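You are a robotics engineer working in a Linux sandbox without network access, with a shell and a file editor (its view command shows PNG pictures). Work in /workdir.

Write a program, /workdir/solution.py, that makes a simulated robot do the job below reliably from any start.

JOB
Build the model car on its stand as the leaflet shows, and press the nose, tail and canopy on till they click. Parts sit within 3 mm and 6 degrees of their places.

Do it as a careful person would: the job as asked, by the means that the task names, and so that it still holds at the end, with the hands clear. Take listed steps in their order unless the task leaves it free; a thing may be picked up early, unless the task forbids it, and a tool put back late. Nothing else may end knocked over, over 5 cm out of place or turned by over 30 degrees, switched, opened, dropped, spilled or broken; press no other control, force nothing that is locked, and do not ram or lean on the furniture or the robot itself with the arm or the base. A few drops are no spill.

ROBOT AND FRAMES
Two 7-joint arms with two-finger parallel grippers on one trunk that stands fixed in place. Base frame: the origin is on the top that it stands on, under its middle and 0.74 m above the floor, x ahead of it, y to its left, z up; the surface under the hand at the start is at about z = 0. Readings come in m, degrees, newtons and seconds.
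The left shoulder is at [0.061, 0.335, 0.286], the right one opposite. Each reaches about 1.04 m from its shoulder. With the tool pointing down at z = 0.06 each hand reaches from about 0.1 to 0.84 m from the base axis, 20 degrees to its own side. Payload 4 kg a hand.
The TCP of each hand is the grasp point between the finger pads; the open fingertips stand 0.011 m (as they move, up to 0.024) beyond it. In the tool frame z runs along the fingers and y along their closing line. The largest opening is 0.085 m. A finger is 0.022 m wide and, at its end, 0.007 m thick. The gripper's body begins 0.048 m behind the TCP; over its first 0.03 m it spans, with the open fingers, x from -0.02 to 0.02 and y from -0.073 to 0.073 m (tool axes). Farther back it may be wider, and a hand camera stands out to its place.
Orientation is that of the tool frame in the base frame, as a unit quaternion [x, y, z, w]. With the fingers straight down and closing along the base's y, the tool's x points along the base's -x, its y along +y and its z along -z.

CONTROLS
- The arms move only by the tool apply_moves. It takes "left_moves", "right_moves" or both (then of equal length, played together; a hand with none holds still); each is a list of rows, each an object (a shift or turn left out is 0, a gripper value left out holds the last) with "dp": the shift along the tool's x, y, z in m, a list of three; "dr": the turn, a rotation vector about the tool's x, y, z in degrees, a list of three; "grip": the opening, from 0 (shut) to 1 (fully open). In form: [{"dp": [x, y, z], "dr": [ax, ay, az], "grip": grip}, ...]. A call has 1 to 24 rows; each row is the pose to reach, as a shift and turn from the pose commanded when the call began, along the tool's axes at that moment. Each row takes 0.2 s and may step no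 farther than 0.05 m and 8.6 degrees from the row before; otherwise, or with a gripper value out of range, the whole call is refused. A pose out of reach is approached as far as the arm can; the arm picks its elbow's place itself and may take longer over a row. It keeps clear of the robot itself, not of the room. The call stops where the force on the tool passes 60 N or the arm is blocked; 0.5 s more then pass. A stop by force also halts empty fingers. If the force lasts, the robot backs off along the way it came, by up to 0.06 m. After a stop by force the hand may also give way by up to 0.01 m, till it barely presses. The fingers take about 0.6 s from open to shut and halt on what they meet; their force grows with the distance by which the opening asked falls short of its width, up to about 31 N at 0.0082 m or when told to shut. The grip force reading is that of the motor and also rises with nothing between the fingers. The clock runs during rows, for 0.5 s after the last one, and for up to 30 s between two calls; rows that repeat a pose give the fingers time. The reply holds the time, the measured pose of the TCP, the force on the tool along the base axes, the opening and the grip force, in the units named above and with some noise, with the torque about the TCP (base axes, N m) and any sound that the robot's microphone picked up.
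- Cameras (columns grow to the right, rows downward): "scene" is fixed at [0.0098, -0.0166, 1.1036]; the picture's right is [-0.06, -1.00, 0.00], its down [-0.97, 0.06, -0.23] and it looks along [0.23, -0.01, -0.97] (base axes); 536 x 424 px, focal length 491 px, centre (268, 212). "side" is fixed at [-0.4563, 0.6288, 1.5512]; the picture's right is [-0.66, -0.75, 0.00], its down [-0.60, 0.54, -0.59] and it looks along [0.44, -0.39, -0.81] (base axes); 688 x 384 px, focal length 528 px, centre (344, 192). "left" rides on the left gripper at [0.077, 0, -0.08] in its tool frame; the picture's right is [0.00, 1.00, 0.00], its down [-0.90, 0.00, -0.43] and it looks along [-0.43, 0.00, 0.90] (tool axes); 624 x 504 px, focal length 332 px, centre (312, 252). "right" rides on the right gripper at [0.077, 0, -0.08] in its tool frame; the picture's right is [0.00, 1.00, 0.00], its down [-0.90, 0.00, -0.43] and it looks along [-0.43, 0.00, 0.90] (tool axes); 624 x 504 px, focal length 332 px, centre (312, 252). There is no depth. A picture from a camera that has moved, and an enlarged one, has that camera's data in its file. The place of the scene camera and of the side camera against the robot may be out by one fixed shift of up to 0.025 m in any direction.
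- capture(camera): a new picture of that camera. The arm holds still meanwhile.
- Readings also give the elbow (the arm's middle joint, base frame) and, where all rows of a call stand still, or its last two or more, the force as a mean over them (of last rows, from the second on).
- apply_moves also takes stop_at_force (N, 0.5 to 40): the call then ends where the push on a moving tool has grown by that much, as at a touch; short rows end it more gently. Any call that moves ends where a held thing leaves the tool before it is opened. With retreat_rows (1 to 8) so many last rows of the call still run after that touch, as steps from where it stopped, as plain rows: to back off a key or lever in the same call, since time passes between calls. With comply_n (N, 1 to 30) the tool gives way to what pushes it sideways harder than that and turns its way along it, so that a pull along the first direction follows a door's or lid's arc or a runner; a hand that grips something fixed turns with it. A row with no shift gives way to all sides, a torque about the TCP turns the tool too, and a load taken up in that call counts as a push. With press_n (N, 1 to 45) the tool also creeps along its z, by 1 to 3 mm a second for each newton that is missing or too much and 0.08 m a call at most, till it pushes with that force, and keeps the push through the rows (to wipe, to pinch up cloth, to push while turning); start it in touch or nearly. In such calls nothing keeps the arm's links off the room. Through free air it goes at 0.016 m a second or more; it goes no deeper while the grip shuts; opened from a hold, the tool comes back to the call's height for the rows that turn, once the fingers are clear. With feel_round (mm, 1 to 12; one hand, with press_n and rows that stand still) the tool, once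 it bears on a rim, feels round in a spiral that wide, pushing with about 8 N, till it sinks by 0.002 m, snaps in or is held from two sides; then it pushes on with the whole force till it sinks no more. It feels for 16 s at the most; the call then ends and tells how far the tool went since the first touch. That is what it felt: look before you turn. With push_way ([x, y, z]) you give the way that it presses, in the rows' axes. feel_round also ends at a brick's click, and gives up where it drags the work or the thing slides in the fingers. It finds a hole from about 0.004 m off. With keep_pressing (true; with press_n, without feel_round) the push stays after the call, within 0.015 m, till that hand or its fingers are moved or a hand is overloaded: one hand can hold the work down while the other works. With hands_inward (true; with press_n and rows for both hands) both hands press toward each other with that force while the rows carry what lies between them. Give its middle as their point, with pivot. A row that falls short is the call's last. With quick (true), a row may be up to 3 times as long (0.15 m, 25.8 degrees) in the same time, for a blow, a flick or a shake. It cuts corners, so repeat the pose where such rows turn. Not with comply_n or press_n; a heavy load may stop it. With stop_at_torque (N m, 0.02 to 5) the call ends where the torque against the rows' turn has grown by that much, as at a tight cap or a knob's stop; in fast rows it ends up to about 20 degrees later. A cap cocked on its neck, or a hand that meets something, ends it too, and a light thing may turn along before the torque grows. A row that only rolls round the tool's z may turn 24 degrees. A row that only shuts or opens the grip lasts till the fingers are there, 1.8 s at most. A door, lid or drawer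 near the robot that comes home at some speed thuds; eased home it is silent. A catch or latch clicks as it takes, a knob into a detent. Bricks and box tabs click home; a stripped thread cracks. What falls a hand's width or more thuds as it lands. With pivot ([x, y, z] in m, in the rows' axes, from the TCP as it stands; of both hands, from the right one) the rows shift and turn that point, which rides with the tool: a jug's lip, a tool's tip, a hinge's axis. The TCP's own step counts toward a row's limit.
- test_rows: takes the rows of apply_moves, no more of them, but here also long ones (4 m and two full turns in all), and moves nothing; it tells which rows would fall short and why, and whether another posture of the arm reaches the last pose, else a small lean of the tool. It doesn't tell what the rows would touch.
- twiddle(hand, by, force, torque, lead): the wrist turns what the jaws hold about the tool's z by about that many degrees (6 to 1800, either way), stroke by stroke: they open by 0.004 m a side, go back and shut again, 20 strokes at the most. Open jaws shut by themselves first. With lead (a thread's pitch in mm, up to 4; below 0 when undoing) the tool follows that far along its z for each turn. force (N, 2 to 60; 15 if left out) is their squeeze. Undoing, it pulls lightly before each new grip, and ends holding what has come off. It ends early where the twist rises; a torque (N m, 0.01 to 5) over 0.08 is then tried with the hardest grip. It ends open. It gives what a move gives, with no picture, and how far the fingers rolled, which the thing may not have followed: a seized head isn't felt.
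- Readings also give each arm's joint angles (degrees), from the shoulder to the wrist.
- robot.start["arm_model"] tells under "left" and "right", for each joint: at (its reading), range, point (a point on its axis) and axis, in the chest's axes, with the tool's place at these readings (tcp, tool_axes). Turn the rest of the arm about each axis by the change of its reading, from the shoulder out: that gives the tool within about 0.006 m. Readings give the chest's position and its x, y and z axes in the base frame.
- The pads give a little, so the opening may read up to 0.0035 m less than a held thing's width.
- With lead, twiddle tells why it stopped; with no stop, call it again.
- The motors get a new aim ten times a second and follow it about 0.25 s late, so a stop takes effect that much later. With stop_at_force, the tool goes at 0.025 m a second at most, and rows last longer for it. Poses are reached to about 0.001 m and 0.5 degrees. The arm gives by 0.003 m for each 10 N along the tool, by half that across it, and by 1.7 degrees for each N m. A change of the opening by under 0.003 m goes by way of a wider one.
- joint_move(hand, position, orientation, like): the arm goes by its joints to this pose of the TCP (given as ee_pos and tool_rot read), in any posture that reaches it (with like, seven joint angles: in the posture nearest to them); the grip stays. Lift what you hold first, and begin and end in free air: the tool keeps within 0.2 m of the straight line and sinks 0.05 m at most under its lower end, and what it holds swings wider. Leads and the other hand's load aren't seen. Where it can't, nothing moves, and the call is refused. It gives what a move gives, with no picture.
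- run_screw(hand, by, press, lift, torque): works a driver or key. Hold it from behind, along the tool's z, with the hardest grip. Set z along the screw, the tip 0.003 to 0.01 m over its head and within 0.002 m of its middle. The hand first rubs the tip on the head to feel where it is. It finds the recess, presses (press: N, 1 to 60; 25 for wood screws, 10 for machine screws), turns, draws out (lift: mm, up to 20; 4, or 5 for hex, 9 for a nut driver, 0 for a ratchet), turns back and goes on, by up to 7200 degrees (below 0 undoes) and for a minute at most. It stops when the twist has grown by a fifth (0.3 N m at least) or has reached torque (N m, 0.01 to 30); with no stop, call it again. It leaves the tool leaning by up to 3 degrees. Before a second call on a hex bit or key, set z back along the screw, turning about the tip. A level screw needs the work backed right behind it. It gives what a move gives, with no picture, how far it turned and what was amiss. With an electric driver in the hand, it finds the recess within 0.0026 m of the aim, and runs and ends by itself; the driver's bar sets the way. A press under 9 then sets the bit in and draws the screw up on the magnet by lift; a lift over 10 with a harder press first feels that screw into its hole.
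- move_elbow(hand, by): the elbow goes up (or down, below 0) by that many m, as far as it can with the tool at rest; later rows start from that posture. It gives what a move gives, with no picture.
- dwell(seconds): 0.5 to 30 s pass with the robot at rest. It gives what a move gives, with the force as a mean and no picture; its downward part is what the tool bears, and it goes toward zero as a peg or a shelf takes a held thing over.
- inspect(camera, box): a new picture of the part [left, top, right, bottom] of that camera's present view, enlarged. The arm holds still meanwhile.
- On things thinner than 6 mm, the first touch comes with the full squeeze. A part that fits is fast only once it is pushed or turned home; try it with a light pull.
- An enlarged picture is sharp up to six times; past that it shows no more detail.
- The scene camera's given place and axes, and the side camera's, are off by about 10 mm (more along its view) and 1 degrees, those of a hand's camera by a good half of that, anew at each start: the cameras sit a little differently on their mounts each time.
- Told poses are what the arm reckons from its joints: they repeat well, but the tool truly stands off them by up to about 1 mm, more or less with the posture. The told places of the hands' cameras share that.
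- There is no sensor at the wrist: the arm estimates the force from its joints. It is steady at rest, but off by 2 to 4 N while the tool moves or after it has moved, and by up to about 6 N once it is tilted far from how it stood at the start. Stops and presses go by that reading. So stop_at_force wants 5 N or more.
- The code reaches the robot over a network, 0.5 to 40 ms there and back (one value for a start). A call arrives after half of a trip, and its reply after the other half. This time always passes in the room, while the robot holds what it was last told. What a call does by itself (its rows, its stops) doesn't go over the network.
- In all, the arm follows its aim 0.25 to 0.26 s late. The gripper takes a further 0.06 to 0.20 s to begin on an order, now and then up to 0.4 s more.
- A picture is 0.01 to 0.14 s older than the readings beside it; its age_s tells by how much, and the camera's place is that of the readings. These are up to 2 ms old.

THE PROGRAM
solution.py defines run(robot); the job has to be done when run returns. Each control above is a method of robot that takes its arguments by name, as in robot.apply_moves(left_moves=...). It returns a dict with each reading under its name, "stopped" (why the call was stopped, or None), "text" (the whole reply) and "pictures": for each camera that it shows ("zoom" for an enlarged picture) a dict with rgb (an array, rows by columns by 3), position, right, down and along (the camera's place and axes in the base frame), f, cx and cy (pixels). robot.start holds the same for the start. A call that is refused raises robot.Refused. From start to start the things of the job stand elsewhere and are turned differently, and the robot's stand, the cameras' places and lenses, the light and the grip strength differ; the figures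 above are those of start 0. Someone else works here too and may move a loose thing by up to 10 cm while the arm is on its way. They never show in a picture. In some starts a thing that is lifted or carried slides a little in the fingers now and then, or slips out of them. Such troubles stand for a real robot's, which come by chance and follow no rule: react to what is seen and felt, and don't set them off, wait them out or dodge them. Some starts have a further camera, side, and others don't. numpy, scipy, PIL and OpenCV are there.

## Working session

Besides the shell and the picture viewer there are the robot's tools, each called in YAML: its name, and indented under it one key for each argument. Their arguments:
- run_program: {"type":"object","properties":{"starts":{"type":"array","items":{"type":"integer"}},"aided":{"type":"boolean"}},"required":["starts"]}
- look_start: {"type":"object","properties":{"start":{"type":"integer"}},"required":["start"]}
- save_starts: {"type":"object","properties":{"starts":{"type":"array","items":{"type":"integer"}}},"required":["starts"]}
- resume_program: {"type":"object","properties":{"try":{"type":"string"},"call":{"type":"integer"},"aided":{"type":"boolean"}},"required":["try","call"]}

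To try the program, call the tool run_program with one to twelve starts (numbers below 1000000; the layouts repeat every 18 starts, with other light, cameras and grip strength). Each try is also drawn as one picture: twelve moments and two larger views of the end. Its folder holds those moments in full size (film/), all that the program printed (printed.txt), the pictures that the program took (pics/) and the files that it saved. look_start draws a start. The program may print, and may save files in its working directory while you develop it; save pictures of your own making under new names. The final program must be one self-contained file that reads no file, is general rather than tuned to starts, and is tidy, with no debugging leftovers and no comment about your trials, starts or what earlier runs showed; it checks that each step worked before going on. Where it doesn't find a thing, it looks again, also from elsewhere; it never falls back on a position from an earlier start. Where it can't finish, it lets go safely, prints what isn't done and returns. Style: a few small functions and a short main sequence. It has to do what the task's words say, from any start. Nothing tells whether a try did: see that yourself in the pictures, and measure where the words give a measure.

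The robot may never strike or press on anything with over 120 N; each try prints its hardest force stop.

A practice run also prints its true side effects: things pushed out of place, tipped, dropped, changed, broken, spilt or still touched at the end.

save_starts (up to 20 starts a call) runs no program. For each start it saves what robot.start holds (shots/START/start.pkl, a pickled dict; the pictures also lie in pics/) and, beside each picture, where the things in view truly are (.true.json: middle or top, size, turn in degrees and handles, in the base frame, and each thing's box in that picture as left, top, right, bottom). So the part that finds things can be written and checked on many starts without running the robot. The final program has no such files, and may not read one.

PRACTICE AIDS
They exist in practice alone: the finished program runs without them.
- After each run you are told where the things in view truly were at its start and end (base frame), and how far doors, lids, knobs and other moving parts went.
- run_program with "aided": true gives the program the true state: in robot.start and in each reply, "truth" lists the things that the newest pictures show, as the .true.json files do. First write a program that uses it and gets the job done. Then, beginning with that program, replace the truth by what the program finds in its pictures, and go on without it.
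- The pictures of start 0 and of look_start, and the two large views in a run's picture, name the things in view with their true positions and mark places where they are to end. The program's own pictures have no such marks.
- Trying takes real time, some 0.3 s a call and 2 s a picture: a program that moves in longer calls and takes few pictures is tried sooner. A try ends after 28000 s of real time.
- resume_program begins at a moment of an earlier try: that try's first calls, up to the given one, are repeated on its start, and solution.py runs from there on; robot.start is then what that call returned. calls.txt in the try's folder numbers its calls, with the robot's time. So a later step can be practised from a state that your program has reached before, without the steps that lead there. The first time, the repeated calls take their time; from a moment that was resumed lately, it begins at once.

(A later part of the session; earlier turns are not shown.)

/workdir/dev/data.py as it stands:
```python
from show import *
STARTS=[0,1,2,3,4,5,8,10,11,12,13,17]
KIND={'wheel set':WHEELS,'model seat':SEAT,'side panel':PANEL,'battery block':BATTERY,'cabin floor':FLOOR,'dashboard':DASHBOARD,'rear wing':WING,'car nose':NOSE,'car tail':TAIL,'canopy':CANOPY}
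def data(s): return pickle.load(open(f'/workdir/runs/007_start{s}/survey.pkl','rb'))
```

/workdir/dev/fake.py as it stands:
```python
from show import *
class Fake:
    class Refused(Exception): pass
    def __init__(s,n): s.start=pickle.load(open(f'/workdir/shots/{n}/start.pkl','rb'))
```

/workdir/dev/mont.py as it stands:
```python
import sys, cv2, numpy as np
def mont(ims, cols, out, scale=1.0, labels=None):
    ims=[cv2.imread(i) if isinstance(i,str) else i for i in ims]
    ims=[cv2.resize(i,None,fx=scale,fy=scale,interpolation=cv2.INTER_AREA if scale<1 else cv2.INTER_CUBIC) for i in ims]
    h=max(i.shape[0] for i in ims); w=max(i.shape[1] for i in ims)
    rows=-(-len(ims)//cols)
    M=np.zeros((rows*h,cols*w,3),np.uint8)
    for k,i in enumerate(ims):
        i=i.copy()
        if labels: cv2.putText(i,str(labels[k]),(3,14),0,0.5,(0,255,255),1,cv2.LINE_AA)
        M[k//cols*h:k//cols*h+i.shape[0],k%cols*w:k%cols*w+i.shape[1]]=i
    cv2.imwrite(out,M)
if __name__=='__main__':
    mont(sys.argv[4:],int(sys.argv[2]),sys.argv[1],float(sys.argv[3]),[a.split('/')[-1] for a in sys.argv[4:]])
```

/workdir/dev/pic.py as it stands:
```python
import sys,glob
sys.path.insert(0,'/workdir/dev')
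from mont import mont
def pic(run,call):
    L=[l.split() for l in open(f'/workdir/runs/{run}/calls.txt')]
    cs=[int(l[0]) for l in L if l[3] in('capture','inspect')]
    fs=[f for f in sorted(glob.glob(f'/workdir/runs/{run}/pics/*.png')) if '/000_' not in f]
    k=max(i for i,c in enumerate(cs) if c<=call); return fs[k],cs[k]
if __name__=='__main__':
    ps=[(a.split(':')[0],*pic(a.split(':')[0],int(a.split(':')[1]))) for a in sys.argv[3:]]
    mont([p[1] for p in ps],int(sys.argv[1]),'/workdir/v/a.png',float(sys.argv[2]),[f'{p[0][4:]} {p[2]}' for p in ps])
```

View /workdir/runs/036_start124/film.png

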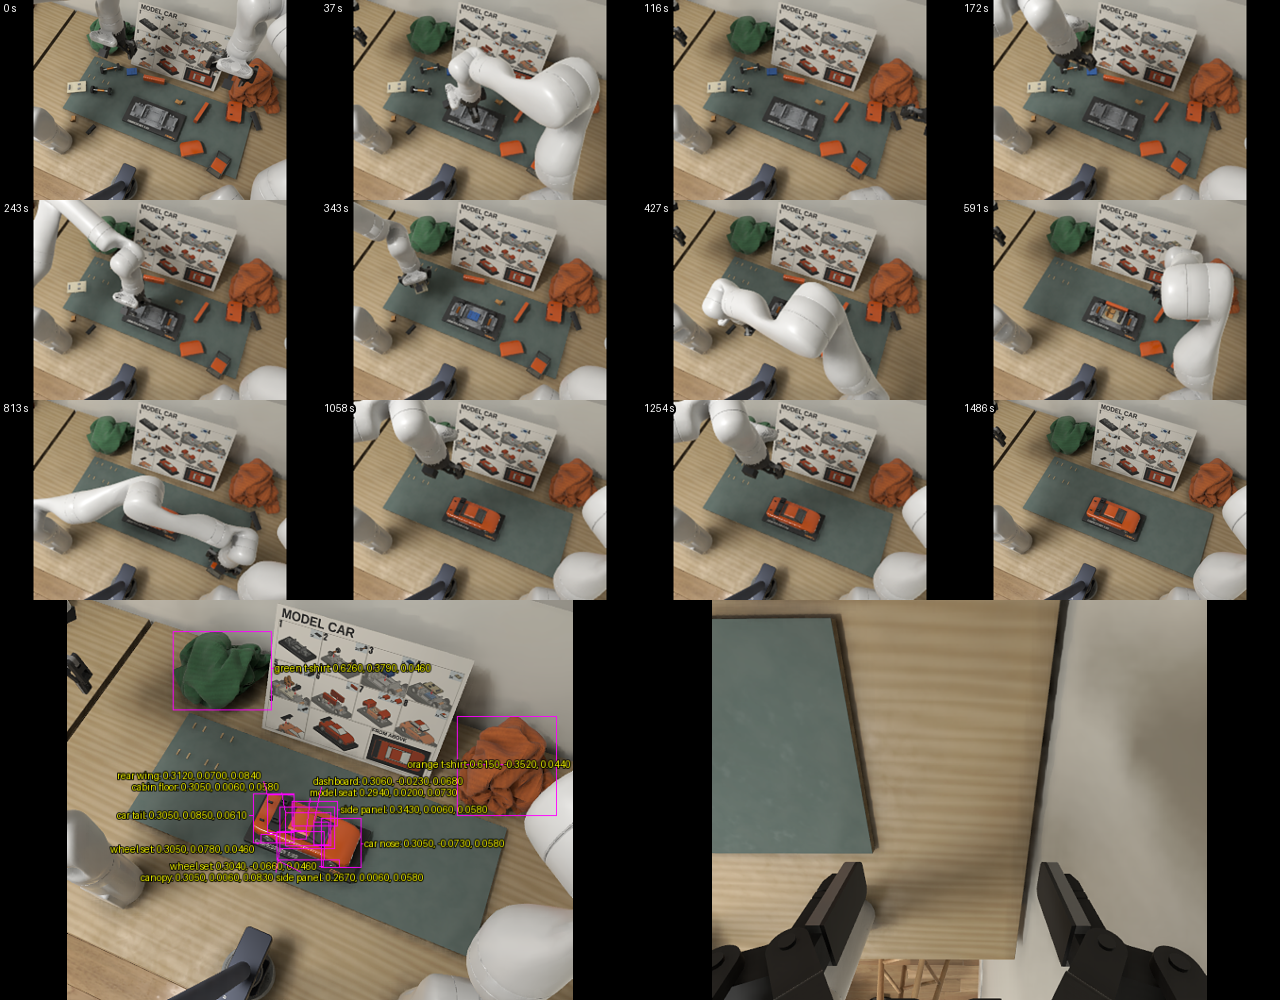

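```bash
cd /workdir && python3 dev/pic.py 2 1 036_start124:525 036_start124:526 036_start124:523 036_start124:501; ls runs/036_start124/pics | tail; cat dev/t_plan.py
```

```text
575_left.json
575_left.png
576_zoom.json
576_zoom.png
578_left.json
578_left.png
580_left.json
580_left.png
581_zoom.json
581_zoom.png
from fake import *
from data import *
import time
def make(s):
    job=Job(Fake(s)); d=data(s); job.bench=Bench(d['views'][0]['car'])
    for r in pickle.load(open('/workdir/dev/close.pkl','rb')):
        if r[0]==s and job.bench.missing(KIND[r[1]['name']]) and all(norm(b.pose[:3,3]-r[3][:3,3])>.01 for b in job.bench.loose): job.bench.loose.append(Body(KIND[r[1]['name']],r[3]))
    return job
def tilt(g): return round(np.degrees(np.arccos(np.clip(-g.tool[2,2],-1,1))))
def play(job,step):
    B=job.bench; out=step.part.name[:5]+':'
    for k in range(5):
        picks=Picks(B,job.arms,[b for b in B.loose if b.shape is step.part])
        for nm,f in (('',lambda:picks.to_mount(step)),('UP',picks.to_stand_up),('HAND',picks.to_hand_over),('SHIFT',picks.to_shift),('SKEW',lambda:Picks(B,job.arms,list(picks.rooms),True).to_shift())):
            plan=f()
            if plan: break
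        else:
            b=list(picks.rooms)[0]; B.loose.remove(b); d=plan_drag(B,job.arms,b)
            if not d: return out+'NONE!!'
            B.loose.append(b.moved(pose(d[2]))); out+='DRAG '; continue
        arm,body,g,*sec=plan; out+=f'{nm}{arm.name[0]}{tilt(g)}/{g.cost:.0f}'
        B.loose.remove(body)
        if sec: arm=job.arms[arm.side>0]; g=sec[0]; out+=f'>{tilt(g)}/{g.cost:.0f}'
        arm.held=Body(step.part,inv(g.tool)); arm.held_width=g.width
        m=plan_mount(B,arm,step)
        if m: arm.held=None; return out+f' h{m[1]/MM:g}'
        b=plan_set_down(B,job.arms,arm); B.loose.append(b); arm.held=None; out+=f' down{b.pose[2,2]:.0f} '
    return out+'LOOP!!'
if __name__=='__main__':
  print({n:len(p.grasps) for n,p in KIND.items()})
  for s in map(int,sys.argv[1:]):
    job=make(s); t=time.time(); out=[]
    for step in LEAFLET:
        out.append(play(job,step)); job.bench.done+=1
    print(s,'%.0fs'%(time.time()-t),' | '.join(out),flush=True)
```

View /workdir/v/a.png

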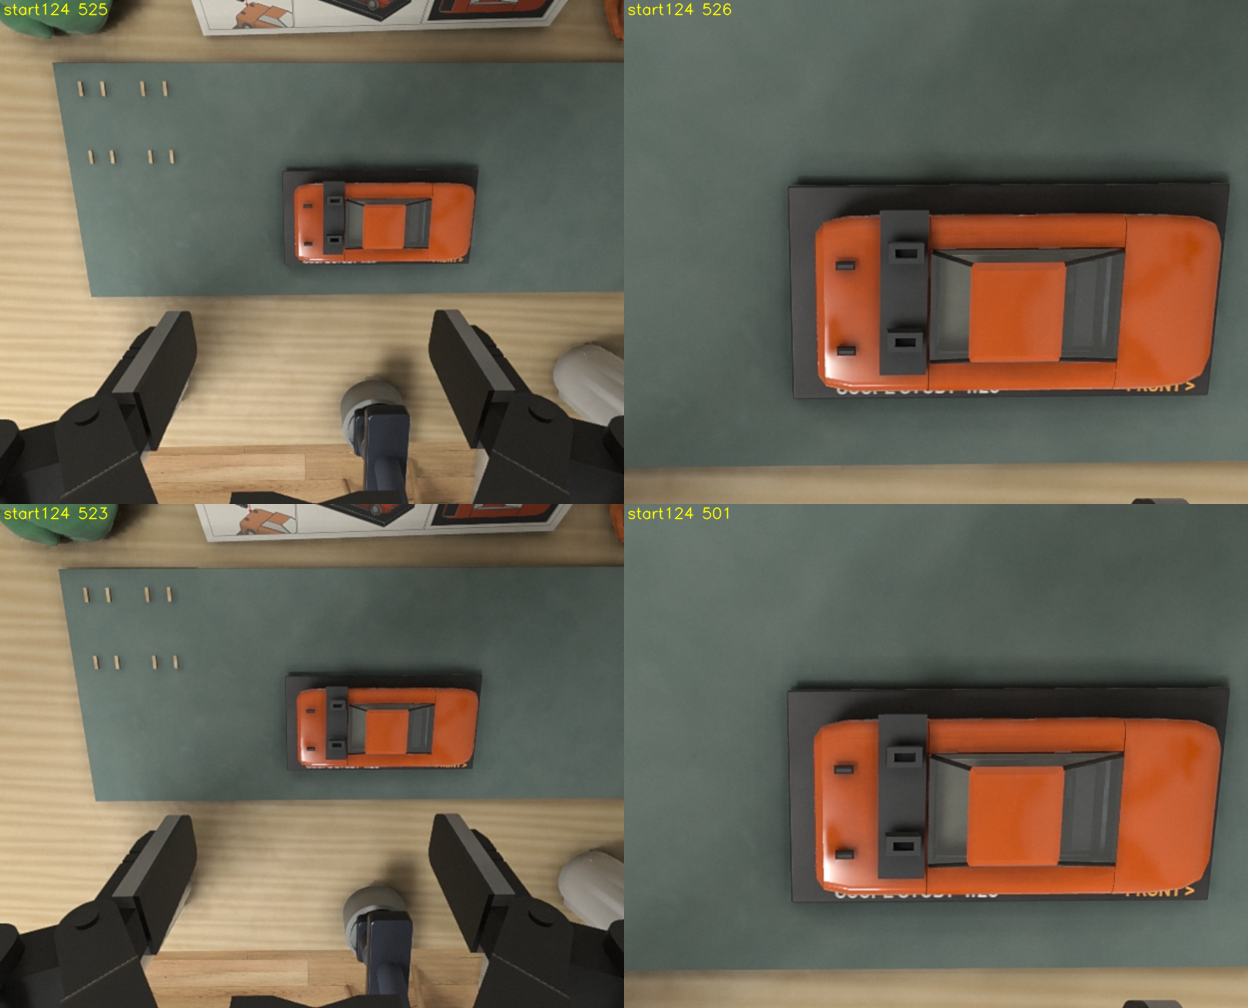

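```bash
cd /workdir && cat src/6_look.py src/4_search.py
```

```text
# ---------------------------------------------------------------- looking

def levelled(car):
    return frame((*car[:2, 3], 0), Z, car[:3, 0])


def match_chassis(view, car):
    guesses = [pose(Z * z * MM) @ car @ turn(Z, yaw) for z in range(-28, 29, 4) for yaw in (-4, -2, 0, 2, 4)]
    return match(view, [Body(CHASSIS, guess) for guess in guesses], 0.025, tries=5, count=1000)


def scattered(body, reach, yaws):
    """Guesses at a body that may stand that far off, and be turned."""
    shifts = np.arange(-reach, reach + MM, 0.03)
    return [body.moved(pose((x, y, 0)) @ turn(Z, yaw, body.centre)) for x, y, yaw in product(shifts, shifts, yaws)]


def overlook(arm, point):
    """A picture from high over a point of the table."""
    arm.travel(downward((*point[:2], 0.36), 0) @ turn(Y, 12), FULLY_OPEN)
    return arm.look()


def find_car(arm):
    """Looks for the chassis from high up and then closely, from one place after another; gives the car's pose."""
    for aside in (0, 0.25, -0.15):
        _, rough = find_stand(overlook(arm, (0.32, aside * arm.side)))
        above = downward((*rough.centre[:2], 0.25), 0)
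        if arm.strain(above)[0] < np.inf:
            arm.travel(above)
            view = arm.look(rough.corners, 0.07)
            score, chassis = match_chassis(view, rough.pose)
            log('find car', _, score, view=view, bodies=[chassis])
            if score > LIKELY:
                return levelled(front_first(view, chassis.pose))
    raise Setback('the chassis is not to be seen')


def common_shift(readings):
    """From pairs of the tool's and its camera's poses: the level shift of the tool that keeps the camera fixed on it."""
    effects = np.vstack([np.column_stack([X, Y, tool[:3, :3]]) for tool, _ in readings])
    gaps = np.hstack([(camera - tool)[:3, 3] for tool, camera in readings])
    return np.linalg.lstsq(effects, gaps, rcond=None)[0][:3] * (1, 1, 0)


def calibrate(arm):
    """Looks at the chassis from several sides to learn how the camera sits on the hand; gives the car's pose."""
    car, overview, sights = find_car(arm), arm.look(), []
    readings = [(arm.tool, overview.told)]
    for heading, aside in ((0, 0.07), (0, -0.07), (-45, 0), (70, 0.05), (130, 0)):
        arm.travel(downward((*car[:2, 3], 0.16), -heading * arm.side) @ pose(Y * aside))
        view = arm.look(Body(STAND, car).corners, 0.02)
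        readings.append((arm.tool, view.told))
        score, chassis = match_chassis(view, car)
        log('chassis', score, view=view, bodies=[chassis])
        if score > 0.5:
            sights.append((view.told, inv(view.pose) @ chassis.pose))
    if len(sights) < 4:
        raise Setback('the chassis is not seen clearly')

    def unpack(values):
        return twist(values[:6]), pose((*values[6:8], 0)) @ car @ turn(Z, values[8])

    def misses(values):
        mount, placed = unpack(values)
        return np.ravel([apply(told @ mount @ seen - placed, box(0.05, 0.03, (0.04, 0.06))) for told, seen in sights])

    solved = least_squares(misses, np.zeros(9), loss='soft_l1', f_scale=0.2 * MM)
    log('calibrated', arm.name, solved.x[:3] / MM, np.degrees(solved.x[3:6]), solved.x[6:], solved.fun.std() / MM)
    if solved.fun.std() > 0.4 * MM:
        raise Setback('the views of the chassis do not agree')
    arm.shift_readings(common_shift(readings))
    arm.board_colour, (arm.mount, car) = board_colour(overview, car), unpack(solved.x)
    return car


def survey(arm, bench, point, width, lost=None):
    """Looks down on the table round a point and notes the parts that lie there; a lost one may lie anyhow, even on the car."""
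    def near(spot):
        ahead, aside, _ = spot - bench.board[:3, 3]
        return abs(spot[1] - point[1]) < width and -0.31 < ahead < (0.26 if lost else 0.22) and abs(aside) < 0.6

    arm.travel(downward((*point[:2], 0.36), 0) @ turn(Y, 12), FULLY_OPEN)
    view = arm.look()
    bench.loose = [body for body in bench.loose if body.score > SURE or not near(body.centre)]
    log('survey', point, lost and lost.name, view=view)
    for colour in [lost.colour] if lost else PALETTE:
        parts, tried = [lost] if lost else bench.wanted(colour), []
        alike = [Body(step.part.coloured, bench.car @ step.place) for step in LEAFLET[:bench.done] if step.part.colour == colour]
        while any(map(bench.missing, parts)):
            spots = [(spot, size) for spot, size in patches(view, colour, bench.loose + (alike if lost else [bench.built]))
                     if near(spot) and all(norm(spot - other) > 0.008 for other in tried)]
            if not spots:
                break
            spot, size = spots[0]
            tried.append(spot)
            reach = 0.008 + (0.3 if lost else 0.15) * size
            close = arm.look(spot[None], 0.06 + reach)
            score, body = identify(close, bench, parts, spot, reach, anyhow=bool(lost))
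            log('found', body.shape.name, score, body.centre, body.pose[2, :3], view=close, bodies=[body])
            if score > LIKELY and not any(bench.in_place(body, step, 0.01) for step in LEAFLET[:bench.done]):
                bench.loose.append(body)


def see_loose(arm, bench, body):
    """Looks closely at a loose part and notes how it lies; gives it if that is much as was thought."""
    bench.loose.remove(body)
    view, part = arm.look(body.corners, 0.015), body.shape
    score, seen = best(settle(view, bench, guess) for guess in (body, slide(view, body, 0.008)[1]))
    afresh = identify(view, bench, bench.wanted(part.colour), apply(body.pose, part.coloured.centre), 0.008)
    score, seen = likeliest(view, [(1.03 * score, seen), afresh])
    seen.pose = min(seen.pose @ seen.shape.twins, key=lambda twin: angle_between(twin, body.pose))
    log('before pick', score, (seen.centre - body.centre) / MM, rotation_vector(inv(body.pose) @ seen.pose), view=view, bodies=[seen])
    shift, angle = norm(seen.centre - body.centre), angle_between(seen.pose, body.pose)
    if score < (DOUBTFUL if shift < 3 * MM and angle < 5 else LIKELY):
        raise Setback(f'the {part.name} is no longer there')
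    bench.loose.append(seen)
    if seen.shape is not part or shift > 8 * MM or angle > 25:
        raise Setback(f'the {part.name} lies otherwise')
    return seen


def see_held(arm, trust=0.02):
    """Finds how the part sits in the fingers, between which it may have slid and turned. Trust favours how it last sat."""
    body, tool = arm.held.moved(arm.tool), arm.tool
    view, pads = arm.look(body.corners, 0.012), apply(tool, 0.015 * Z)
    unmoved_score, unmoved = refine(view, body, reaches=FINE[2:], slack=UNMOVED)
    shown = len(view.edges(body, (), 600)[0])
    for widest, enough in (((0, 6, 0), 0.62), ((24, 90, 18), 0.42)):
        turns = [turn(axis, angle, pads) for axis, most in zip(tool[:3, :3].T, widest) if most for angle in range(-most, most + 1, 6)]
        guesses = [body.moved(pose(depth * MM * tool[:3, 2]) @ turned) for turned in turns for depth in (-4, 0, 4, 8)]
        guesses = [guess for guess in guesses if len(view.edges(guess, (), 600)[0]) >= 0.6 * shown]
        slid_score, slid = match(view, guesses, 0.01, tries=3 + len(turns) // 4)
        score, seen = best([refine(view, body, reaches=FINE), (slid_score - 0.04, slid)])
        if score < unmoved_score + trust:
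            seen = unmoved
        if body.shape is PANEL:
            score, seen = likeliest(view, [(1.03 * score, seen)] + [refine(view, seen.reversed(axis)) for axis in (X, Y, Z)])
        log('held', score, (seen.centre - body.centre) @ tool[:3, :3] / MM, rotation_vector(seen.pose @ inv(body.pose)) @ tool[:3, :3], view=view, bodies=[seen])
        if score > enough:
            arm.held = seen.moved(inv(tool))
            return
    raise Setback(f'the {body.shape.name} is not to be seen in the fingers')


def confirm_car(arm, bench, seen):
    """Looks from higher up whether the car really stands where it was seen, and notes its place if it has been moved."""
    here = arm.aim
    arm.travel(downward((*bench.car[:2, 3], 0.25), 0))
    view, held = arm.look(), [arm.held.moved(arm.tool)] if arm.held else []
    fits = [match(view, guesses, reach, held, 8, slack=UPRIGHT, count=3000)[1]
            for guesses, reach in (([seen], 0.003), (scattered(seen, 0.09, range(-30, 31, 3)), 0.018))]
    score, found = best((support(view, body, held, 4500, 0.8 * MM), body) for body in fits)
    log('car far', score, (found.centre - seen.centre) / MM, rotation_vector(found.pose @ inv(seen.pose)), view=view, bodies=[found, *held])
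    if score < 0.5:
        raise Setback('the car is not to be seen')
    if norm(found.centre - seen.centre) > 3 * MM:
        bench.car = levelled(found.pose)
        raise Setback('the stand has been moved')
    arm.travel(here)


def see_car(arm, bench, part):
    """The car's pose as the arm sees it from where it is, past that part."""
    built, options = bench.built, {'slack': UPRIGHT, 'count': 3000}
    view = arm.look(built.corners)
    moved_score, moved = match(view, [built], 0.006, [part], **options)
    _, seen = best([refine(view, built, [part], FINE, **options), (moved_score - 0.08, moved)])
    log('car', _, support(view, seen, [part], 4500, 0.8 * MM), (seen.centre - built.centre) / MM, rotation_vector(seen.pose @ inv(built.pose)), view=view, bodies=[seen, part])
    if support(view, seen, [part], 4500, 0.8 * MM) < 0.65:
        confirm_car(arm, bench, seen)
    bench.car = levelled(seen.pose)
    return seen.pose


def see_mounted(arm, bench, step):
    """Whether the part looks fully down in its place, and the part as seen near there (None if it is not)."""
    arm.follow([arm.aim] * 2, FULLY_OPEN)
    car = see_car(arm, bench, Body(step.part, bench.car @ step.place))
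    body, built = Body(step.part, car @ step.place), [Body(bench.built.shape, car)]
    view = arm.look(body.corners, 0.015)
    down_score, down = best([refine(view, body, built, FINE, slack=SEATED), match(view, [body], 0.004, built, slack=SEATED)])
    guesses = [body.moved(pose(height * MM * Z) @ turn(axis, 12, body.centre))
               for height in np.arange(3, step.guided + 10, 4) for axis in (0 * X, X, -X, Y, -Y)]
    free_score, free = match(view, guesses, 0.006, built)
    score, seen = best([(down_score, down), (free_score - 0.1, free)])
    log('mounted', step.part.name, down_score, (down.centre - body.centre) / MM, rotation_vector(inv(body.pose) @ down.pose), free_score, (free.centre - body.centre) / MM, view=view, bodies=[seen] + built)
    coloured = view.colours[step.part.colour][view.mask([Body(step.part.coloured, seen.pose)])]
    return seen is down, seen if score > 0.42 and coloured.sum() > 0.3 * len(coloured) else None
# ---------------------------------------------------------------- finding the stand and the parts

DOUBTFUL, LIKELY, SURE = 0.25, 0.45, 0.55


def colours_at(view, points):
    pixels = view.project(points).astype(np.float32).reshape(len(points), -1, 2)
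    return cv2.remap(view.rgb, pixels, None, cv2.INTER_LINEAR, borderMode=cv2.BORDER_REPLICATE).reshape(points.shape)


def board_colour(view, car):
    """The colour of the board on both sides of the stand, whatever parts lie about on it."""
    points = np.array([(x * side, y, 12) for x in range(130, 260, 4) for y in range(-90, 120, 4) for side in SIDES])
    colours = np.log(colours_at(view, apply(car, points * MM)) + 1.0)
    return np.exp(np.median(colours - colours[:, 1:2], axis=0) + np.median(colours[:, 1])) - 1


def find_stand(view):
    """The bare chassis on its stand, maybe end for end, from their edges in a plan of the table; gives a score and the body."""
    ground = np.moveaxis(np.mgrid[0:0.62:0.003, -0.42:0.42:0.003, 0.034:1][..., 0], 0, 2) + view.eye * Y
    plan = cv2.GaussianBlur(np.sqrt(np.float32(colours_at(view, ground))), (0, 0), 0.8)
    field = ((np.gradient(plan, axis=0) + 1j * np.gradient(plan, axis=1)) ** 2).sum(2)
    field = np.complex64(field / (abs(field) + 0.03))[..., None].view(np.float32)
    (points, ways), matches = assembly(0).outline(Z, 2000), []
    for turned in (turn(Z, yaw) for yaw in range(-180, 0, 2)):
        pattern = np.zeros((101, 101, 1), np.complex64)
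        pattern[(*np.int32(apply(turned, points)[:, :2].T / 0.003 + 50.5), 0)] = (apply(turned, ways) @ (1j, -1, 0)) ** 2
        _, score, _, (column, row) = cv2.minMaxLoc(cv2.matchTemplate(field, pattern.view(np.float32), cv2.TM_CCORR))
        matches.append((score, Body(assembly(0), pose(ground[row + 50, column + 50] * (1, 1, 0)) @ turned)))
    return best(slide(view, body, 0.02, count=600) for _, body in leading(matches, 10))


def front_first(view, car):
    """Turns the car's frame toward the orange FRONT mark on the stand."""
    mark = np.array(list(product(range(75, 118), range(-60, -51), [28]))) * MM
    return max((car, car @ turn(Z, 180)),
               key=lambda turned: np.percentile(colours_at(view, apply(turned, mark)) @ (1.0, 0, -1), 90))


class Bench:
    """The board, the car with so many of the leaflet's steps done, and the loose parts, all as last seen."""

    def __init__(self, car):
        self.board, self.car, self.done, self.loose = car, car, 0, []

    @property
    def built(self):
        return Body(assembly(self.done), self.car)

    def wanted(self, colour):
        """The kinds of part of this colour that are still to be mounted."""
        return list(dict.fromkeys(step.part for step in LEAFLET[self.done:] if step.part.colour == colour))

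    def missing(self, part, score=SURE):
        """Whether more of this kind are still to be mounted than have been seen that clearly."""
        found = sum(body.shape is part and body.score > score for body in self.loose)
        return found < sum(step.part is part for step in LEAFLET[self.done:])

    def in_place(self, body, step, distance=5 * MM, degrees=20):
        """Whether the body is that near to the step's place, as seen from above."""
        wanted = Body(step.part, self.car @ step.place)
        return (body and body.shape is step.part and norm((body.centre - wanted.centre)[:2]) < distance
                and angle_between(body.pose, wanted.pose @ step.part.twins).min() < degrees)

    def ground(self, points):
        """The height of the table, the board or the stand under the points."""
        under = [(abs(apply(inv(place), points) - shape.centre) < shape.half)[:, :2].all(1)
                 for shape, place in ((STAND, self.car), (BOARD, self.board))]
        return np.select(under, [28 * MM, 12 * MM], 0)

    def gap(self, points):
        return (points[:, 2] - self.ground(points)).min()

    def raised_by_car(self, point, radius):
        """How high over the stand the car would bear a thing that lay on it there."""
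        cloud = self.built.cloud
        return cloud[norm((cloud - point)[:, :2], axis=1) < radius, 2].max(initial=28 * MM) - 28 * MM


def resting(part, up, yaw):
    return Body(part, turn(Z, yaw) @ frame((0, 0, 0), up, np.roll(up, 1) * (1, 1, 0.9)).T)


def lying_guesses(view, bench, part, up, spot, leans):
    """The ways for a part to lie this side up, flat or over an edge, with its coloured middle seen toward the spot."""
    around = compass(24)
    uphill = bench.ground(spot + part.radius * around) @ around
    raised = bench.raised_by_car(spot, part.radius / 3)
    yaws = range(0, 180 if part.reversible and abs(up[2]) > 0.99 else 360, 6 if part.radius > 0.04 else 10)
    for yaw, lean in product(yaws, leans if norm(uphill) > MM else [0]):
        body = resting(part, up, yaw).moved(turn(unit(np.cross(uphill, Z)), lean))
        middle = apply(body.pose, part.coloured.centre)
        height = spot[2] - bench.gap(body.corners + spot - middle) + 0.8 * raised
        yield body.moved(pose(view.on_level(view.project(spot), height) - middle))


def colour_share(view, body):
    """How well the body's outline and the patch of its colour agree, from 0 to 1."""
    inside, coloured = view.mask([Body(body.shape.coloured, body.pose)]), view.colours[body.shape.colour]
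    near = cv2.dilate(np.uint8(inside), None, iterations=round(5 * MM * view.scale(body.centre))) > 0
    glare = view.colours['beige'] & ~coloured
    agreeing = np.count_nonzero(inside & coloured) + 0.5 * np.count_nonzero(inside & glare)
    return agreeing / (np.count_nonzero(inside | near & coloured) + 1)


def settle(view, bench, body):
    """Fits a body that lies on the ground or on the car, flat if the picture allows; gives a score and the body."""
    if body.shape is WHEELS:
        body = replace(body, pose=body.pose @ turn(Y, np.degrees(np.arctan2(body.pose[2, 0], body.pose[2, 2]))))
    free_support, free = refine(view, body, bench.loose)
    up = max(body.shape.rests, key=lambda rest: free.pose[2, :3] @ rest) @ free.pose[:3, :3].T
    flat = free.moved(turn(unit(np.cross(up, Z)), np.degrees(np.arccos(min(up[2], 1))), free.centre))
    for _ in range(2):
        sight = flat.centre - view.eye
        flat = flat.moved(pose(-sight / sight[2] * bench.gap(flat.cloud)))
    sunk = bench.ground(free.cloud).min() - free.cloud[:, 2].min()
    afloat = bench.gap(free.cloud) - 0.07 * (bench.ground(free.centre[None])[0] > 0.02)
    doubt = 0.12 + 0.03 * max(sunk, afloat, 0) / MM
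    score, body = best([refine(view, flat, bench.loose, slack=ON_THE_FLAT), (free_support - doubt, free)])
    return max(score + 0.02 * body.pose[2, 2], 0) * np.sqrt(colour_share(view, body)), body


def likeliest(view, scored):
    """Of scored poses of one part, that which explains the most edges, such as those of the holes in its underside."""
    def merit(score, body):
        cells = np.rint(view.edges(body, (), 5000)[1] / (1.5 * MM * view.scale(body.centre)))
        return score * len(np.unique(cells, axis=0)) ** 0.3

    score, body = max(scored, key=lambda entry: merit(*entry))
    return score, replace(body, score=score)


def identify(view, bench, parts, spot, reach, anyhow=False):
    """Which of the parts lies near the spot, on one of its sides or else anyhow; gives a score and the body."""
    likely, all_ways = [], Rotation.create_group('I').apply(unit(np.array([0.2, 0.1, 1])))
    for part, up in ((part, up) for part in parts for up in [*part.rests, *all_ways[:60 * anyhow]]):
        guesses = lying_guesses(view, bench, part, up, spot, [0] if anyhow else [0, 10, 20])
        slid = leading((slide(view, guess, reach, count=120, colour=part.colour) for guess in guesses), 8)
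        likely += leading(((score * colour_share(view, body), body) for score, body in slid), 3)
    score, body = best(settle(view, bench, body) for _, body in leading(likely, 40 if anyhow else 8))
    if DOUBTFUL < score < 0.75:
        leaned = [body.moved(turn(axis, 11, body.centre)) for axis in compass(6)]
        score, body = best([(score, body), *(settle(view, bench, slide(view, guess, 0.004)[1]) for guess in leaned)])
    alike = [Body(part, body.pose @ pose(body.shape.core.centre - part.core.centre))
             for part in parts if np.allclose(part.core.half, body.shape.core.half, atol=2 * MM)]
    return likeliest(view, [(score, body)] + [settle(view, bench, other.reversed(axis)) for other in alike for axis in (0 * X, X, Y, Z)])


def patches(view, colour, known):
    """The middles and lengths of the picture's patches of a colour, apart from the known bodies and the robot; nearest first."""
    hidden = cv2.dilate(np.uint8(view.mask([*known, *view.blockers, Body(TRUNK_AND_POSTS, np.eye(4))])), None, iterations=3) > 0
    mask = cv2.blur(np.float32(view.colours[colour] & ~hidden), (9, 9)) > 0.4
    _, _, boxes, middles = cv2.connectedComponentsWithStats(np.uint8(mask))
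    found = []
    for (_, _, width, height, area), spot in zip(boxes[1:], view.on_level(middles[1:], 0.025)):
        scale = view.scale(spot)
        if (60 if colour == 'amber' else 300) < area / (scale * MM) ** 2 < 20000:
            found.append((spot, max(width, height) / scale))
    return sorted(found, key=lambda patch: norm(patch[0] - view.eye))
```

```bash
cd /workdir && cat dev/fake.py && cat src/5_arm.py && sed -n 1,110p src/3_vision.py
```

```text
from show import *
class Fake:
    class Refused(Exception): pass
    def __init__(s,n): s.start=pickle.load(open(f'/workdir/shots/{n}/start.pkl','rb'))
# ---------------------------------------------------------------- the arms

WRIST = 0.31
FULLY_OPEN = 0.085
BACK_OFF = pose(-0.07 * Z)


def downward(position, heading):
    """The tool pointing straight down, with its camera on the side given in degrees about z."""
    return pose(position) @ turn(Z, heading) @ turn(X, 180)


def raised(tools, height):
    tools = np.array(tools)
    tools[..., 2, 3] = np.maximum(tools[..., 2, 3], height)
    return tools


class Linkage:
    """An arm's joints, to tell which poses it can take."""

    def __init__(self, model, chest):
        self.zero, self.limits = np.radians(model['at']), np.add(model['range'], np.outer((0, 0, 0, 0, 5, 5, 10), SIDES))
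        self.pivots, self.axes = np.add(model['point'], chest), unit(np.array(model['axis']))
        self.zero_tool = frame(np.add(model['tcp'], chest), np.array(model['tool_axes'][2]), model['tool_axes'][0])

    def forward(self, angles):
        """For rows of joint angles (rad): the tool's poses, and the joints' places and axes."""
        chain, places, axes = np.tile(np.eye(4), (len(angles), 1, 1)), [], []
        for pivot, axis, change in zip(self.pivots, self.axes, (angles - self.zero).T):
            places.append(chain[:, :3, :3] @ pivot + chain[:, :3, 3])
            axes.append(chain[:, :3, :3] @ axis)
            link = np.tile(np.eye(4), (len(angles), 1, 1))
            link[:, :3, :3] = Rotation.from_rotvec(np.outer(change, axis)).as_matrix()
            link[:, :3, 3] = pivot - link[:, :3, :3] @ pivot
            chain = chain @ link
        return chain @ self.zero_tool, np.stack(places, 1), np.stack(axes, 1)

    def postures(self, tools):
        """Elbow-up joint angles for tool poses, and the degrees left till a limit or the robot itself is met."""
        tools = np.reshape(tools, (-1, 4, 4))
        wrists = tools[:, :3, 3] - WRIST * tools[:, :3, 2]
        angles = np.tile(np.radians([0, 25, 0, 90, 0, 60, 0]), (len(tools), 1))
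        angles[:, 0] = np.arctan2(*(wrists - self.pivots[0]).T[1::-1]) * self.axes[0, 2]
        for round_ in range(16):
            reached, places, axes = self.forward(angles)
            wrist = reached[:, :3, 3] - WRIST * reached[:, :3, 2]
            turns = np.radians(rotation_vector(tools @ inv(reached)))
            if round_ == 0:
                angles[:, 6] = (turns * axes[:, 6]).sum(1)
                continue
            error = np.hstack([wrists - wrist, 0.3 * turns])
            effect = np.concatenate([np.cross(axes, wrist[:, None] - places), 0.3 * axes], 2)
            effect[:, 2] = 0
            step = (effect @ np.linalg.solve(effect.swapaxes(1, 2) @ effect + 1e-4 * np.eye(6), error[..., None]))[..., 0]
            angles += step / np.maximum(1, 2 * np.abs(step).max(1, keepdims=True))
        angles = (np.degrees(angles) + 180) % 360 - 180
        spare = np.minimum(angles - self.limits[:, 0], self.limits[:, 1] - angles).min(1)
        spans = np.linspace(wrists, (wrists + self.pivots[0]) / 2, 8)[..., :2]
        from_trunk, from_other_arm = np.maximum(spans, (0, -np.inf)), spans - self.pivots[0, :2] * (1, -1)
        room = 300 * np.minimum(norm(from_trunk, axis=-1) - 0.08, norm(from_other_arm, axis=-1) - 0.13)
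        spare = np.min([spare, angles[:, 3] - 20, room[0], np.maximum(room.min(0), 3)], axis=0)
        return angles, np.where(norm(error, axis=1) < 0.002, spare, -90)


class Arm:
    """One arm with its gripper and camera.

    Its offsets bring the told places of its tool and camera into line with each other and with the other arm's,
    and its mount corrects how the camera sits. What it holds is a body in the tool's frame. It travels above
    the skyline and left of the wall. Its troubles are the goals at which something went wrong.
    """

    def __init__(self, robot, name, sounds):
        self.robot, self.name, self.reply, self.sounds = robot, name, robot.start, sounds
        self.side = 1 if name == 'left' else -1
        self.linkage = Linkage(robot.start['arm_model'][name], robot.start['chest position'])
        self.tool_offset, self.camera_offset, self.mount, self.board_colour = np.zeros(3), np.zeros(3), np.eye(4), None
        self.held, self.held_width, self.skyline, self.wall, self.troubles = None, 0, 0.1, -np.inf, []
        self.aim = self.goal = self.start_tool = self.tool

    def reading(self, what):
        return np.array(self.reply[f'{self.name}_{what}'])

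    @property
    def tool(self):
        return pose(self.reading('ee_pos') + self.tool_offset, Rotation.from_quat(self.reading('tool_rot')).as_matrix())

    @property
    def opening(self):
        return float(self.reading('width'))

    @property
    def grasp(self):
        return Grasp(inv(self.held.pose), self.held_width)

    def shift_readings(self, shift):
        self.tool_offset, self.aim = self.tool_offset + shift, pose(shift) @ self.aim

    def strain(self, tools):
        """How awkward it is to take each pose, and to back off and rise from it; endless where that can't be done."""
        tools = np.reshape(tools, (-1, 4, 4))
        cornered = (tools[:, 0, 3] < 0.08) & (tools[:, 1, 3] < self.wall + 0.25)
        costs, fair = np.full(len(tools), np.inf), (tools[:, 2, 2] < -0.3) & ~cornered
        if fair.any():
            low = np.array([tools[fair], tools[fair] @ BACK_OFF])
            spare = self.linkage.postures([low, raised(low, 0.17)])[1].reshape(4, -1).min(0)
            costs[fair] = np.where(spare > 2, 30 / spare, np.inf)
        for trouble in self.troubles:
            costs += (norm((tools - trouble)[:, :2, 3], axis=1) < 0.08) * (1 + 5 * (angle_between(trouble, tools) < 20))
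        costs += 6 * (1 + tools[:, 2, 2]) + 40 * np.maximum(-self.side * tools[:, 1, 3] - 0.1, 0)
        return np.where(costs < 32, costs, np.inf)

    def call(self, control, **arguments):
        """Runs one of the robot's controls and notes what was heard; gives the reply."""
        try:
            reply = control(**arguments)
        except self.robot.Refused as refusal:
            log('  refused', refusal)
            raise OutOfReach(f'the {self.name} arm refused: {refusal}') from refusal
        self.sounds += [line for line in reply['text'].splitlines() if line.startswith('heard')]
        return reply

    def follow(self, path, opening=None, **options):
        """Moves through the poses, a row each; gives why it stopped early, if it did."""
        grip = {} if opening is None else {'grip': float(np.clip(opening / FULLY_OPEN, 0, 1))}
        for first in range(0, len(path), 24):
            steps = inv(self.aim) @ np.array(path[first:first + 24])
            rows = [{'dp': step[:3, 3].tolist(), 'dr': rotation_vector(step).tolist(), **grip} for step in steps]
            self.reply = self.call(self.robot.apply_moves, **{f'{self.name}_moves': rows}, **options)
            if stopped := self.arrive(self.aim @ steps[-1]):
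                return stopped
        return None

    def arrive(self, aim):
        """Takes note of where a move ended and whether the part is still held; gives why it fell short, if it did."""
        stopped = self.reply['stopped'] or ('out of reach' if 'out of reach' in self.reply['text'] else None)
        self.aim = self.tool if stopped else aim
        if self.name == 'right' and self.reading('elbow')[1] < -0.5: log('  wide', self.reading('elbow'), self.tool[:3, 3], self.tool[:3, 2], self.reading('joint angles'))
        if stopped: log('  stopped', self.name, stopped[:150], self.reading('force'), self.tool[:3, 3])
        if self.held and ('left the tool' in (stopped or '') or self.opening < min(self.held_width - 4 * MM, 4 * MM)):
            name, self.held = self.held.shape.name, None
            raise Slip(f'the {name} slipped out of the fingers')
        return stopped

    def glide(self, waypoints, opening=None, pace=1.0):
        """Moves through free air along the waypoints, easing in and out, and comes to rest."""
        poses = np.array([self.aim, *waypoints])
        steps = inv(poses[:-1]) @ poses[1:]
        rows = np.maximum(norm(steps[:, :3, 3], axis=1) / 0.045, norm(rotation_vector(steps), axis=1) / 8) / pace
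        marks = np.concatenate([[0], np.cumsum(rows + 1e-6)])
        speeds = np.array([0.4] + [1] * int(marks[-1] + 0.95) + [0.5, 0.15, 0])
        places = np.interp(np.cumsum(speeds) / speeds.sum() * marks[-1], marks, np.arange(len(marks)))
        legs = np.minimum(places.astype(int), len(steps) - 1)
        stopped = self.follow([between(poses[k], poses[k + 1], at - k) for k, at in zip(legs, places)], opening)
        if stopped or norm((self.tool - self.aim)[:3, 3]) > 5 * MM or angle_between(self.tool, self.aim) > 3:
            log('  short', self.name, (self.tool - self.aim)[:3, 3] / MM, self.reading('joint angles'), self.reading('force'))
            self.aim = self.tool
            raise Setback(stopped) if self.reply['stopped'] else OutOfReach(f'the {self.name} arm fell short')
        self.aim = between(self.aim, self.tool, 0.4)

    def creep(self, goal, force, speed=0.01):
        """Moves slowly to the goal, or till it meets that force; gives how far from the goal it ended."""
        rows = max(norm((goal - self.aim)[:3, 3]) / (0.2 * speed), angle_between(goal, self.aim) / 3)
        self.follow([between(self.aim, goal, share) for share in np.linspace(0, 1, int(rows) + 2)[1:]], stop_at_force=force)
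        return norm((goal - self.tool)[:3, 3])

    def aloft(self, tools, spare=0.0):
        """The poses, raised till the hand and what it holds are that far above the skyline."""
        lowest = (np.array(tools)[..., 2, :3] @ self.held.corners.T).min(-1) if self.held else -0.05
        return raised(tools, self.skyline + spare - np.minimum(lowest, -0.03))

    def travel(self, goal, opening=None):
        """Goes up, across and down to the goal: by rows, or by the joints to untangle the arm or keep its elbow off the wall."""
        self.goal, (start, end) = goal, self.aloft([self.aim, goal])
        first, last = self.linkage.postures([start, end])[0]
        across, joints, _ = self.linkage.forward(np.radians(np.linspace(first, last, 12)))
        log('  elbow', self.name, self.reading('elbow'), joints[0, 3])
        across[:, 2, 3] = np.linspace(start[2, 3], end[2, 3], 12)
        across[:, 0, 3] = np.minimum(across[:, 0, 3], max(start[0, 3], end[0, 3], 0.35))
        across[:, 1, 3] = np.maximum(across[:, 1, 3], self.wall + 0.115)
        ways = [lambda: self.glide([start, *self.aloft(across[1:-1]), end, goal], opening), lambda: self.swing(goal, last, opening)]
        self.raise_elbow(joints[0, 3])
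        tangled, elbows = np.abs(first - self.reading('joint angles')).max() > 100, joints[:, 3, 1]
        if tangled or elbows[-1] < min(self.wall + 0.25, elbows[0] - 0.02):
            ways.reverse()
        try:
            ways[0]()
        except OutOfReach:
            ways[1]()

    def raise_elbow(self, upright):
        """Brings an elbow that has strayed toward the wall back to near its upright place."""
        for _ in range(5):
            if self.reading('elbow')[1] < min(upright[1] - 0.07, self.wall + 0.4):
                with suppress(OutOfReach):
                    self.reply = self.call(self.robot.move_elbow, hand=self.name, by=0.2)
                    log('  raised', self.reading('elbow'), self.reading('joint angles'))
                    self.arrive(self.aim)

    def swing(self, goal, angles, opening):
        """Goes to the goal from above, taking on the posture nearest to these joint angles."""
        log('  swing', angles, self.reading('joint angles'))
        start, end = self.aloft([self.aim, goal], 0.05)
        with suppress(OutOfReach):
            self.glide([start])
        self.reply = self.call(self.robot.joint_move, hand=self.name, position=(end[:3, 3] - self.tool_offset).tolist(),
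                               orientation=Rotation.from_matrix(end[:3, :3]).as_quat().tolist(), like=angles.tolist())
        if stopped := self.arrive(end):
            raise Setback(stopped)
        self.glide([goal], opening)

    def take(self, body, grasp):
        """Moves the open fingers round the body and shuts them on it."""
        tool = body.pose @ grasp.tool
        self.glide([tool @ pose(-0.055 * Z)], grasp.width + SPREAD, pace=0.4)
        if self.creep(tool, 10, speed=0.025) > 3 * MM:
            log('  short', (inv(tool) @ self.tool)[:3, 3] / MM, self.reading('joint angles'), self.reading('force'))
            raise Setback(f'something is in the way of the {body.shape.name}')
        self.follow([self.aim] * 2, 0)
        log('  gripped', self.opening, grasp.width, self.reading('finger_force'), self.reading('force'), (inv(self.tool) @ tool)[:3, 3] / MM)
        if abs(self.opening - grasp.width) > 4 * MM:
            self.let_go(max(self.opening, grasp.width) + SPREAD)
            raise Setback(f'the {body.shape.name} was not caught')
        self.held, self.held_width = body.moved(inv(self.tool)), max(self.opening, grasp.width)

    def let_go(self, opening):
        """Opens the fingers that far and backs off."""
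        self.held = None
        self.follow([self.aim] * 2, opening)
        self.glide([self.aim @ BACK_OFF], pace=0.3)

    def touch(self, tool):
        """Comes down with shut fingers till they touch something, which they should at this pose."""
        self.travel(pose(0.05 * Z) @ tool, 0)
        self.creep(pose(0.02 * Z) @ tool, 7, speed=0.025)
        self.creep(pose(-MM * Z) @ tool, 7)

    def lift_off(self):
        """Rises from what the fingers have been pressing."""
        self.aim = self.tool
        self.follow([pose(rise * Z) @ self.aim for rise in (0.005, 0.015, 0.025, 0.025, 0.025)])
        self.aim = self.tool

    def look(self, points=None, border=0.0):
        """A picture from the hand, enlarged to these points and a border (m) round them."""
        setting = self.camera_offset, self.mount, [hand_at(self.tool, self.opening)], self.board_colour
        if points is None:
            return View(self.call(self.robot.capture, camera=self.name)['pictures'][self.name], *setting)
        whole = View(self.robot.start['pictures'][self.name])
        whole.pose = self.tool @ inv(self.start_tool) @ whole.told @ self.mount
        pixels = np.clip(whole.project(points), 0, whole.size)
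        needed = np.ptp(pixels, axis=0) + 2 * border * whole.scale(points.mean(0))
        size = whole.size * np.clip((needed / whole.size).max(), 1 / 6, 0.98)
        corner = np.clip((pixels.min(0) + pixels.max(0) - size) / 2, 0, whole.size - size)
        reply = self.call(self.robot.inspect, camera=self.name, box=[round(value) for value in (*corner, *(corner + size))])
        return View(reply['pictures']['zoom'], *setting)
# ---------------------------------------------------------------- fitting models to pictures

# Shades as log(red / green), log(green / blue) and log(brightness), each less that of the board.
PALETTE = {'ground': [(0, 0, 0), (0, 0, -0.6), (0.21, 0.12, 0.63), (0.25, 0.2, 0.35), (0.25, 0.2, -0.3)],
           'blue': [(-0.1, -0.35, 0.5)],
           'orange': [(0.5, 0.1, 0.7), (0.7, 0.3, 0.5), (0.87, 0.6, 0.5)],
           'amber': [(0.38, 0.33, 0.5), (0.45, 0.5, -0.2), (0.6, 0.6, 0.2)],
           'beige': [(0.14, 0.06, 0.63)],
           'dark': [(0.105, -0.05, -0.3), (0.12, -0.02, -0.9)]}
ON_THE_FLAT = (0.01, 0.01, 1e-6, 1e-5, 1e-5, 0.3)
SEATED = (0.01, 0.01, 2e-4, 0.003, 0.003, 0.1)
UPRIGHT = (0.01, 0.01, 1e-4, 1e-4, 1e-4, 0.1)
UNMOVED = (2e-4, 2e-4, 2e-4, 0.005, 0.005, 0.005)
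FREE = (0.01, 0.01, 0.01, 0.3, 0.3, 0.3)
FINE = (2, 1.3, 0.8, 0.5, 0.4)


class View:
    """A picture with its camera's pose, corrected by the arm's and the mount's errors, and the hand that blocks it."""

    def __init__(self, picture, offset=(0, 0, 0), mount=np.eye(4), blockers=(), board_colour=None):
        axes = np.column_stack([picture[name] for name in ('right', 'down', 'along')])
        self.told = pose(picture['position'], Rotation.from_matrix(axes).as_matrix())
        self.pose = pose(offset) @ self.told @ mount
        self.rgb, self.f, self.blockers = np.asarray(picture['rgb']), picture['f'], list(blockers)
        self.middle = np.array([picture['cx'], picture['cy']]) - 0.5
        self.size = np.array(self.rgb.shape[1::-1])
        self.board_colour, self.levels, self.fields = board_colour, {}, {}

    @property
    def eye(self):
        return self.pose[:3, 3]

    def project(self, points):
        local = (points - self.eye) @ self.pose[:3, :3]
        return local[..., :2] / np.maximum(local[..., 2:], 0.01) * self.f + self.middle

    def on_level(self, pixels, height):
        """Where the pixels' rays meet a level plane."""
        rays = (pixels - self.middle) / self.f @ self.pose[:3, :2].T + self.pose[:3, 2]
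        return self.eye + rays * (height - self.eye[2]) / np.minimum(rays[..., 2:], -0.01)

    def scale(self, point):
        """Pixels per metre at that point."""
        return self.f / max((point - self.eye) @ self.pose[:3, 2], 0.03)

    def mask(self, bodies):
        canvas = np.zeros(self.rgb.shape[:2], np.uint8)
        for body in bodies:
            for hull in body.shape.hulls:
                points = apply(body.pose, hull.points)
                if ((points - self.eye) @ self.pose[:3, 2]).max() > 0.04:
                    cv2.fillConvexPoly(canvas, cv2.convexHull(np.rint(self.project(points)).astype(np.int32)), 1)
        return canvas > 0

    @cached_property
    def colours(self):
        """For each colour of the palette, the pixels that are nearest to it. What is burnt out counts as beige."""
        smooth, board = cv2.GaussianBlur(np.float32(self.rgb), (0, 0), 1.2), np.float32(self.board_colour)
        (red, green, blue), full = cv2.split(np.log((smooth + 8) / (board + 8))), np.log((255 + 8) / (board + 8))
        light = np.max([red, green, blue], axis=0)

        def distance(a, b, c):
            return ((red - np.minimum(green + a, full[0])) ** 2 + (green - np.minimum(blue + b, full[1])) ** 2
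                    + 0.02 * (light - c) ** 2)

        nearest = np.argmin([np.min([distance(*shade) for shade in shades], axis=0) for shades in PALETTE.values()], axis=0)
        nearest[(smooth > (251, 251, 230)).all(2)] = list(PALETTE).index('beige')
        return {colour: nearest == index for index, colour in enumerate(PALETTE)}

    def gradients(self, blur):
        """The colour gradients to the right and downward, in units of the picture's grain."""
        level = max(0, round(2 * np.log2(blur)))
        if level not in self.levels:
            vivid = cv2.transform(np.sqrt(np.float32(self.rgb) + 10), 3 * np.eye(3) - 2 / 3)
            smooth = cv2.GaussianBlur(vivid, (0, 0), 2 ** (level / 2))
            slopes = [cv2.Sobel(smooth, -1, *order) * 2 ** (level / 2) / 8 for order in ((1, 0), (0, 1))]
            grain = max(np.median(norm(slopes[0][::7, ::7], axis=2)), 0.02)
            self.levels[level] = [slope / np.float32(grain) for slope in slopes]
        return self.levels[level]

    def edges(self, body, others, count):
        """The body's edge points that the others don't hide: in space, in the picture, and their normals in the picture."""
        points, ways = body.shape.outline(apply(inv(body.pose), self.eye), count)
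        points, ways = apply(body.pose, points), ways @ body.pose[:3, :3].T
        pixels = self.project(points)
        keep = ((pixels > 3) & (pixels < self.size - 4)).all(1)
        for blocker in [*self.blockers, *others]:
            keep[keep] = ~blocker.hides(points[keep], self.eye, 1.2 * MM if blocker in self.blockers else -0.1 * MM)
        normals = unit(self.project(points + ways * MM) - pixels)[:, ::-1] * (1, -1)
        return points[keep], pixels[keep], normals[keep]

    def nearest_edges(self, pixels, normals, reach):
        """Along each normal, the offset (pixels) and the strength of the likeliest edge within reach."""
        step = max(reach / 8, 0.6)
        offsets = np.arange(-9, 10) * step
        slope = 0
        for aside in (-2.5, 0, 2.5):
            at = (pixels + aside * normals[:, ::-1] * (1, -1))[:, None] + offsets[:, None] * normals[:, None]
            for image, share in zip(self.gradients(reach / 7), normals.T):
                slope = slope + cv2.remap(image, at.astype(np.float32), None, cv2.INTER_LINEAR) * share[:, None, None]
        slope = norm(slope, axis=2) / 3
        before, here, after = slope[:, :-2], slope[:, 1:-1], slope[:, 2:]
        places = offsets[1:-1] + step * np.clip((before - after) / np.minimum(before - 2 * here + after, -1e-6), -1, 1) / 2
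        strengths = np.where((here > before) & (here >= after), here, 0)
        best = np.arange(len(pixels)), (np.sqrt(strengths) * np.exp(-1.4 * (places / reach) ** 2)).argmax(1)
        return places[best], strengths[best]

    def edge_field(self, blur):
        """At each pixel, the edge's direction at twice its angle; of length near 1 where the edge is clear."""
```

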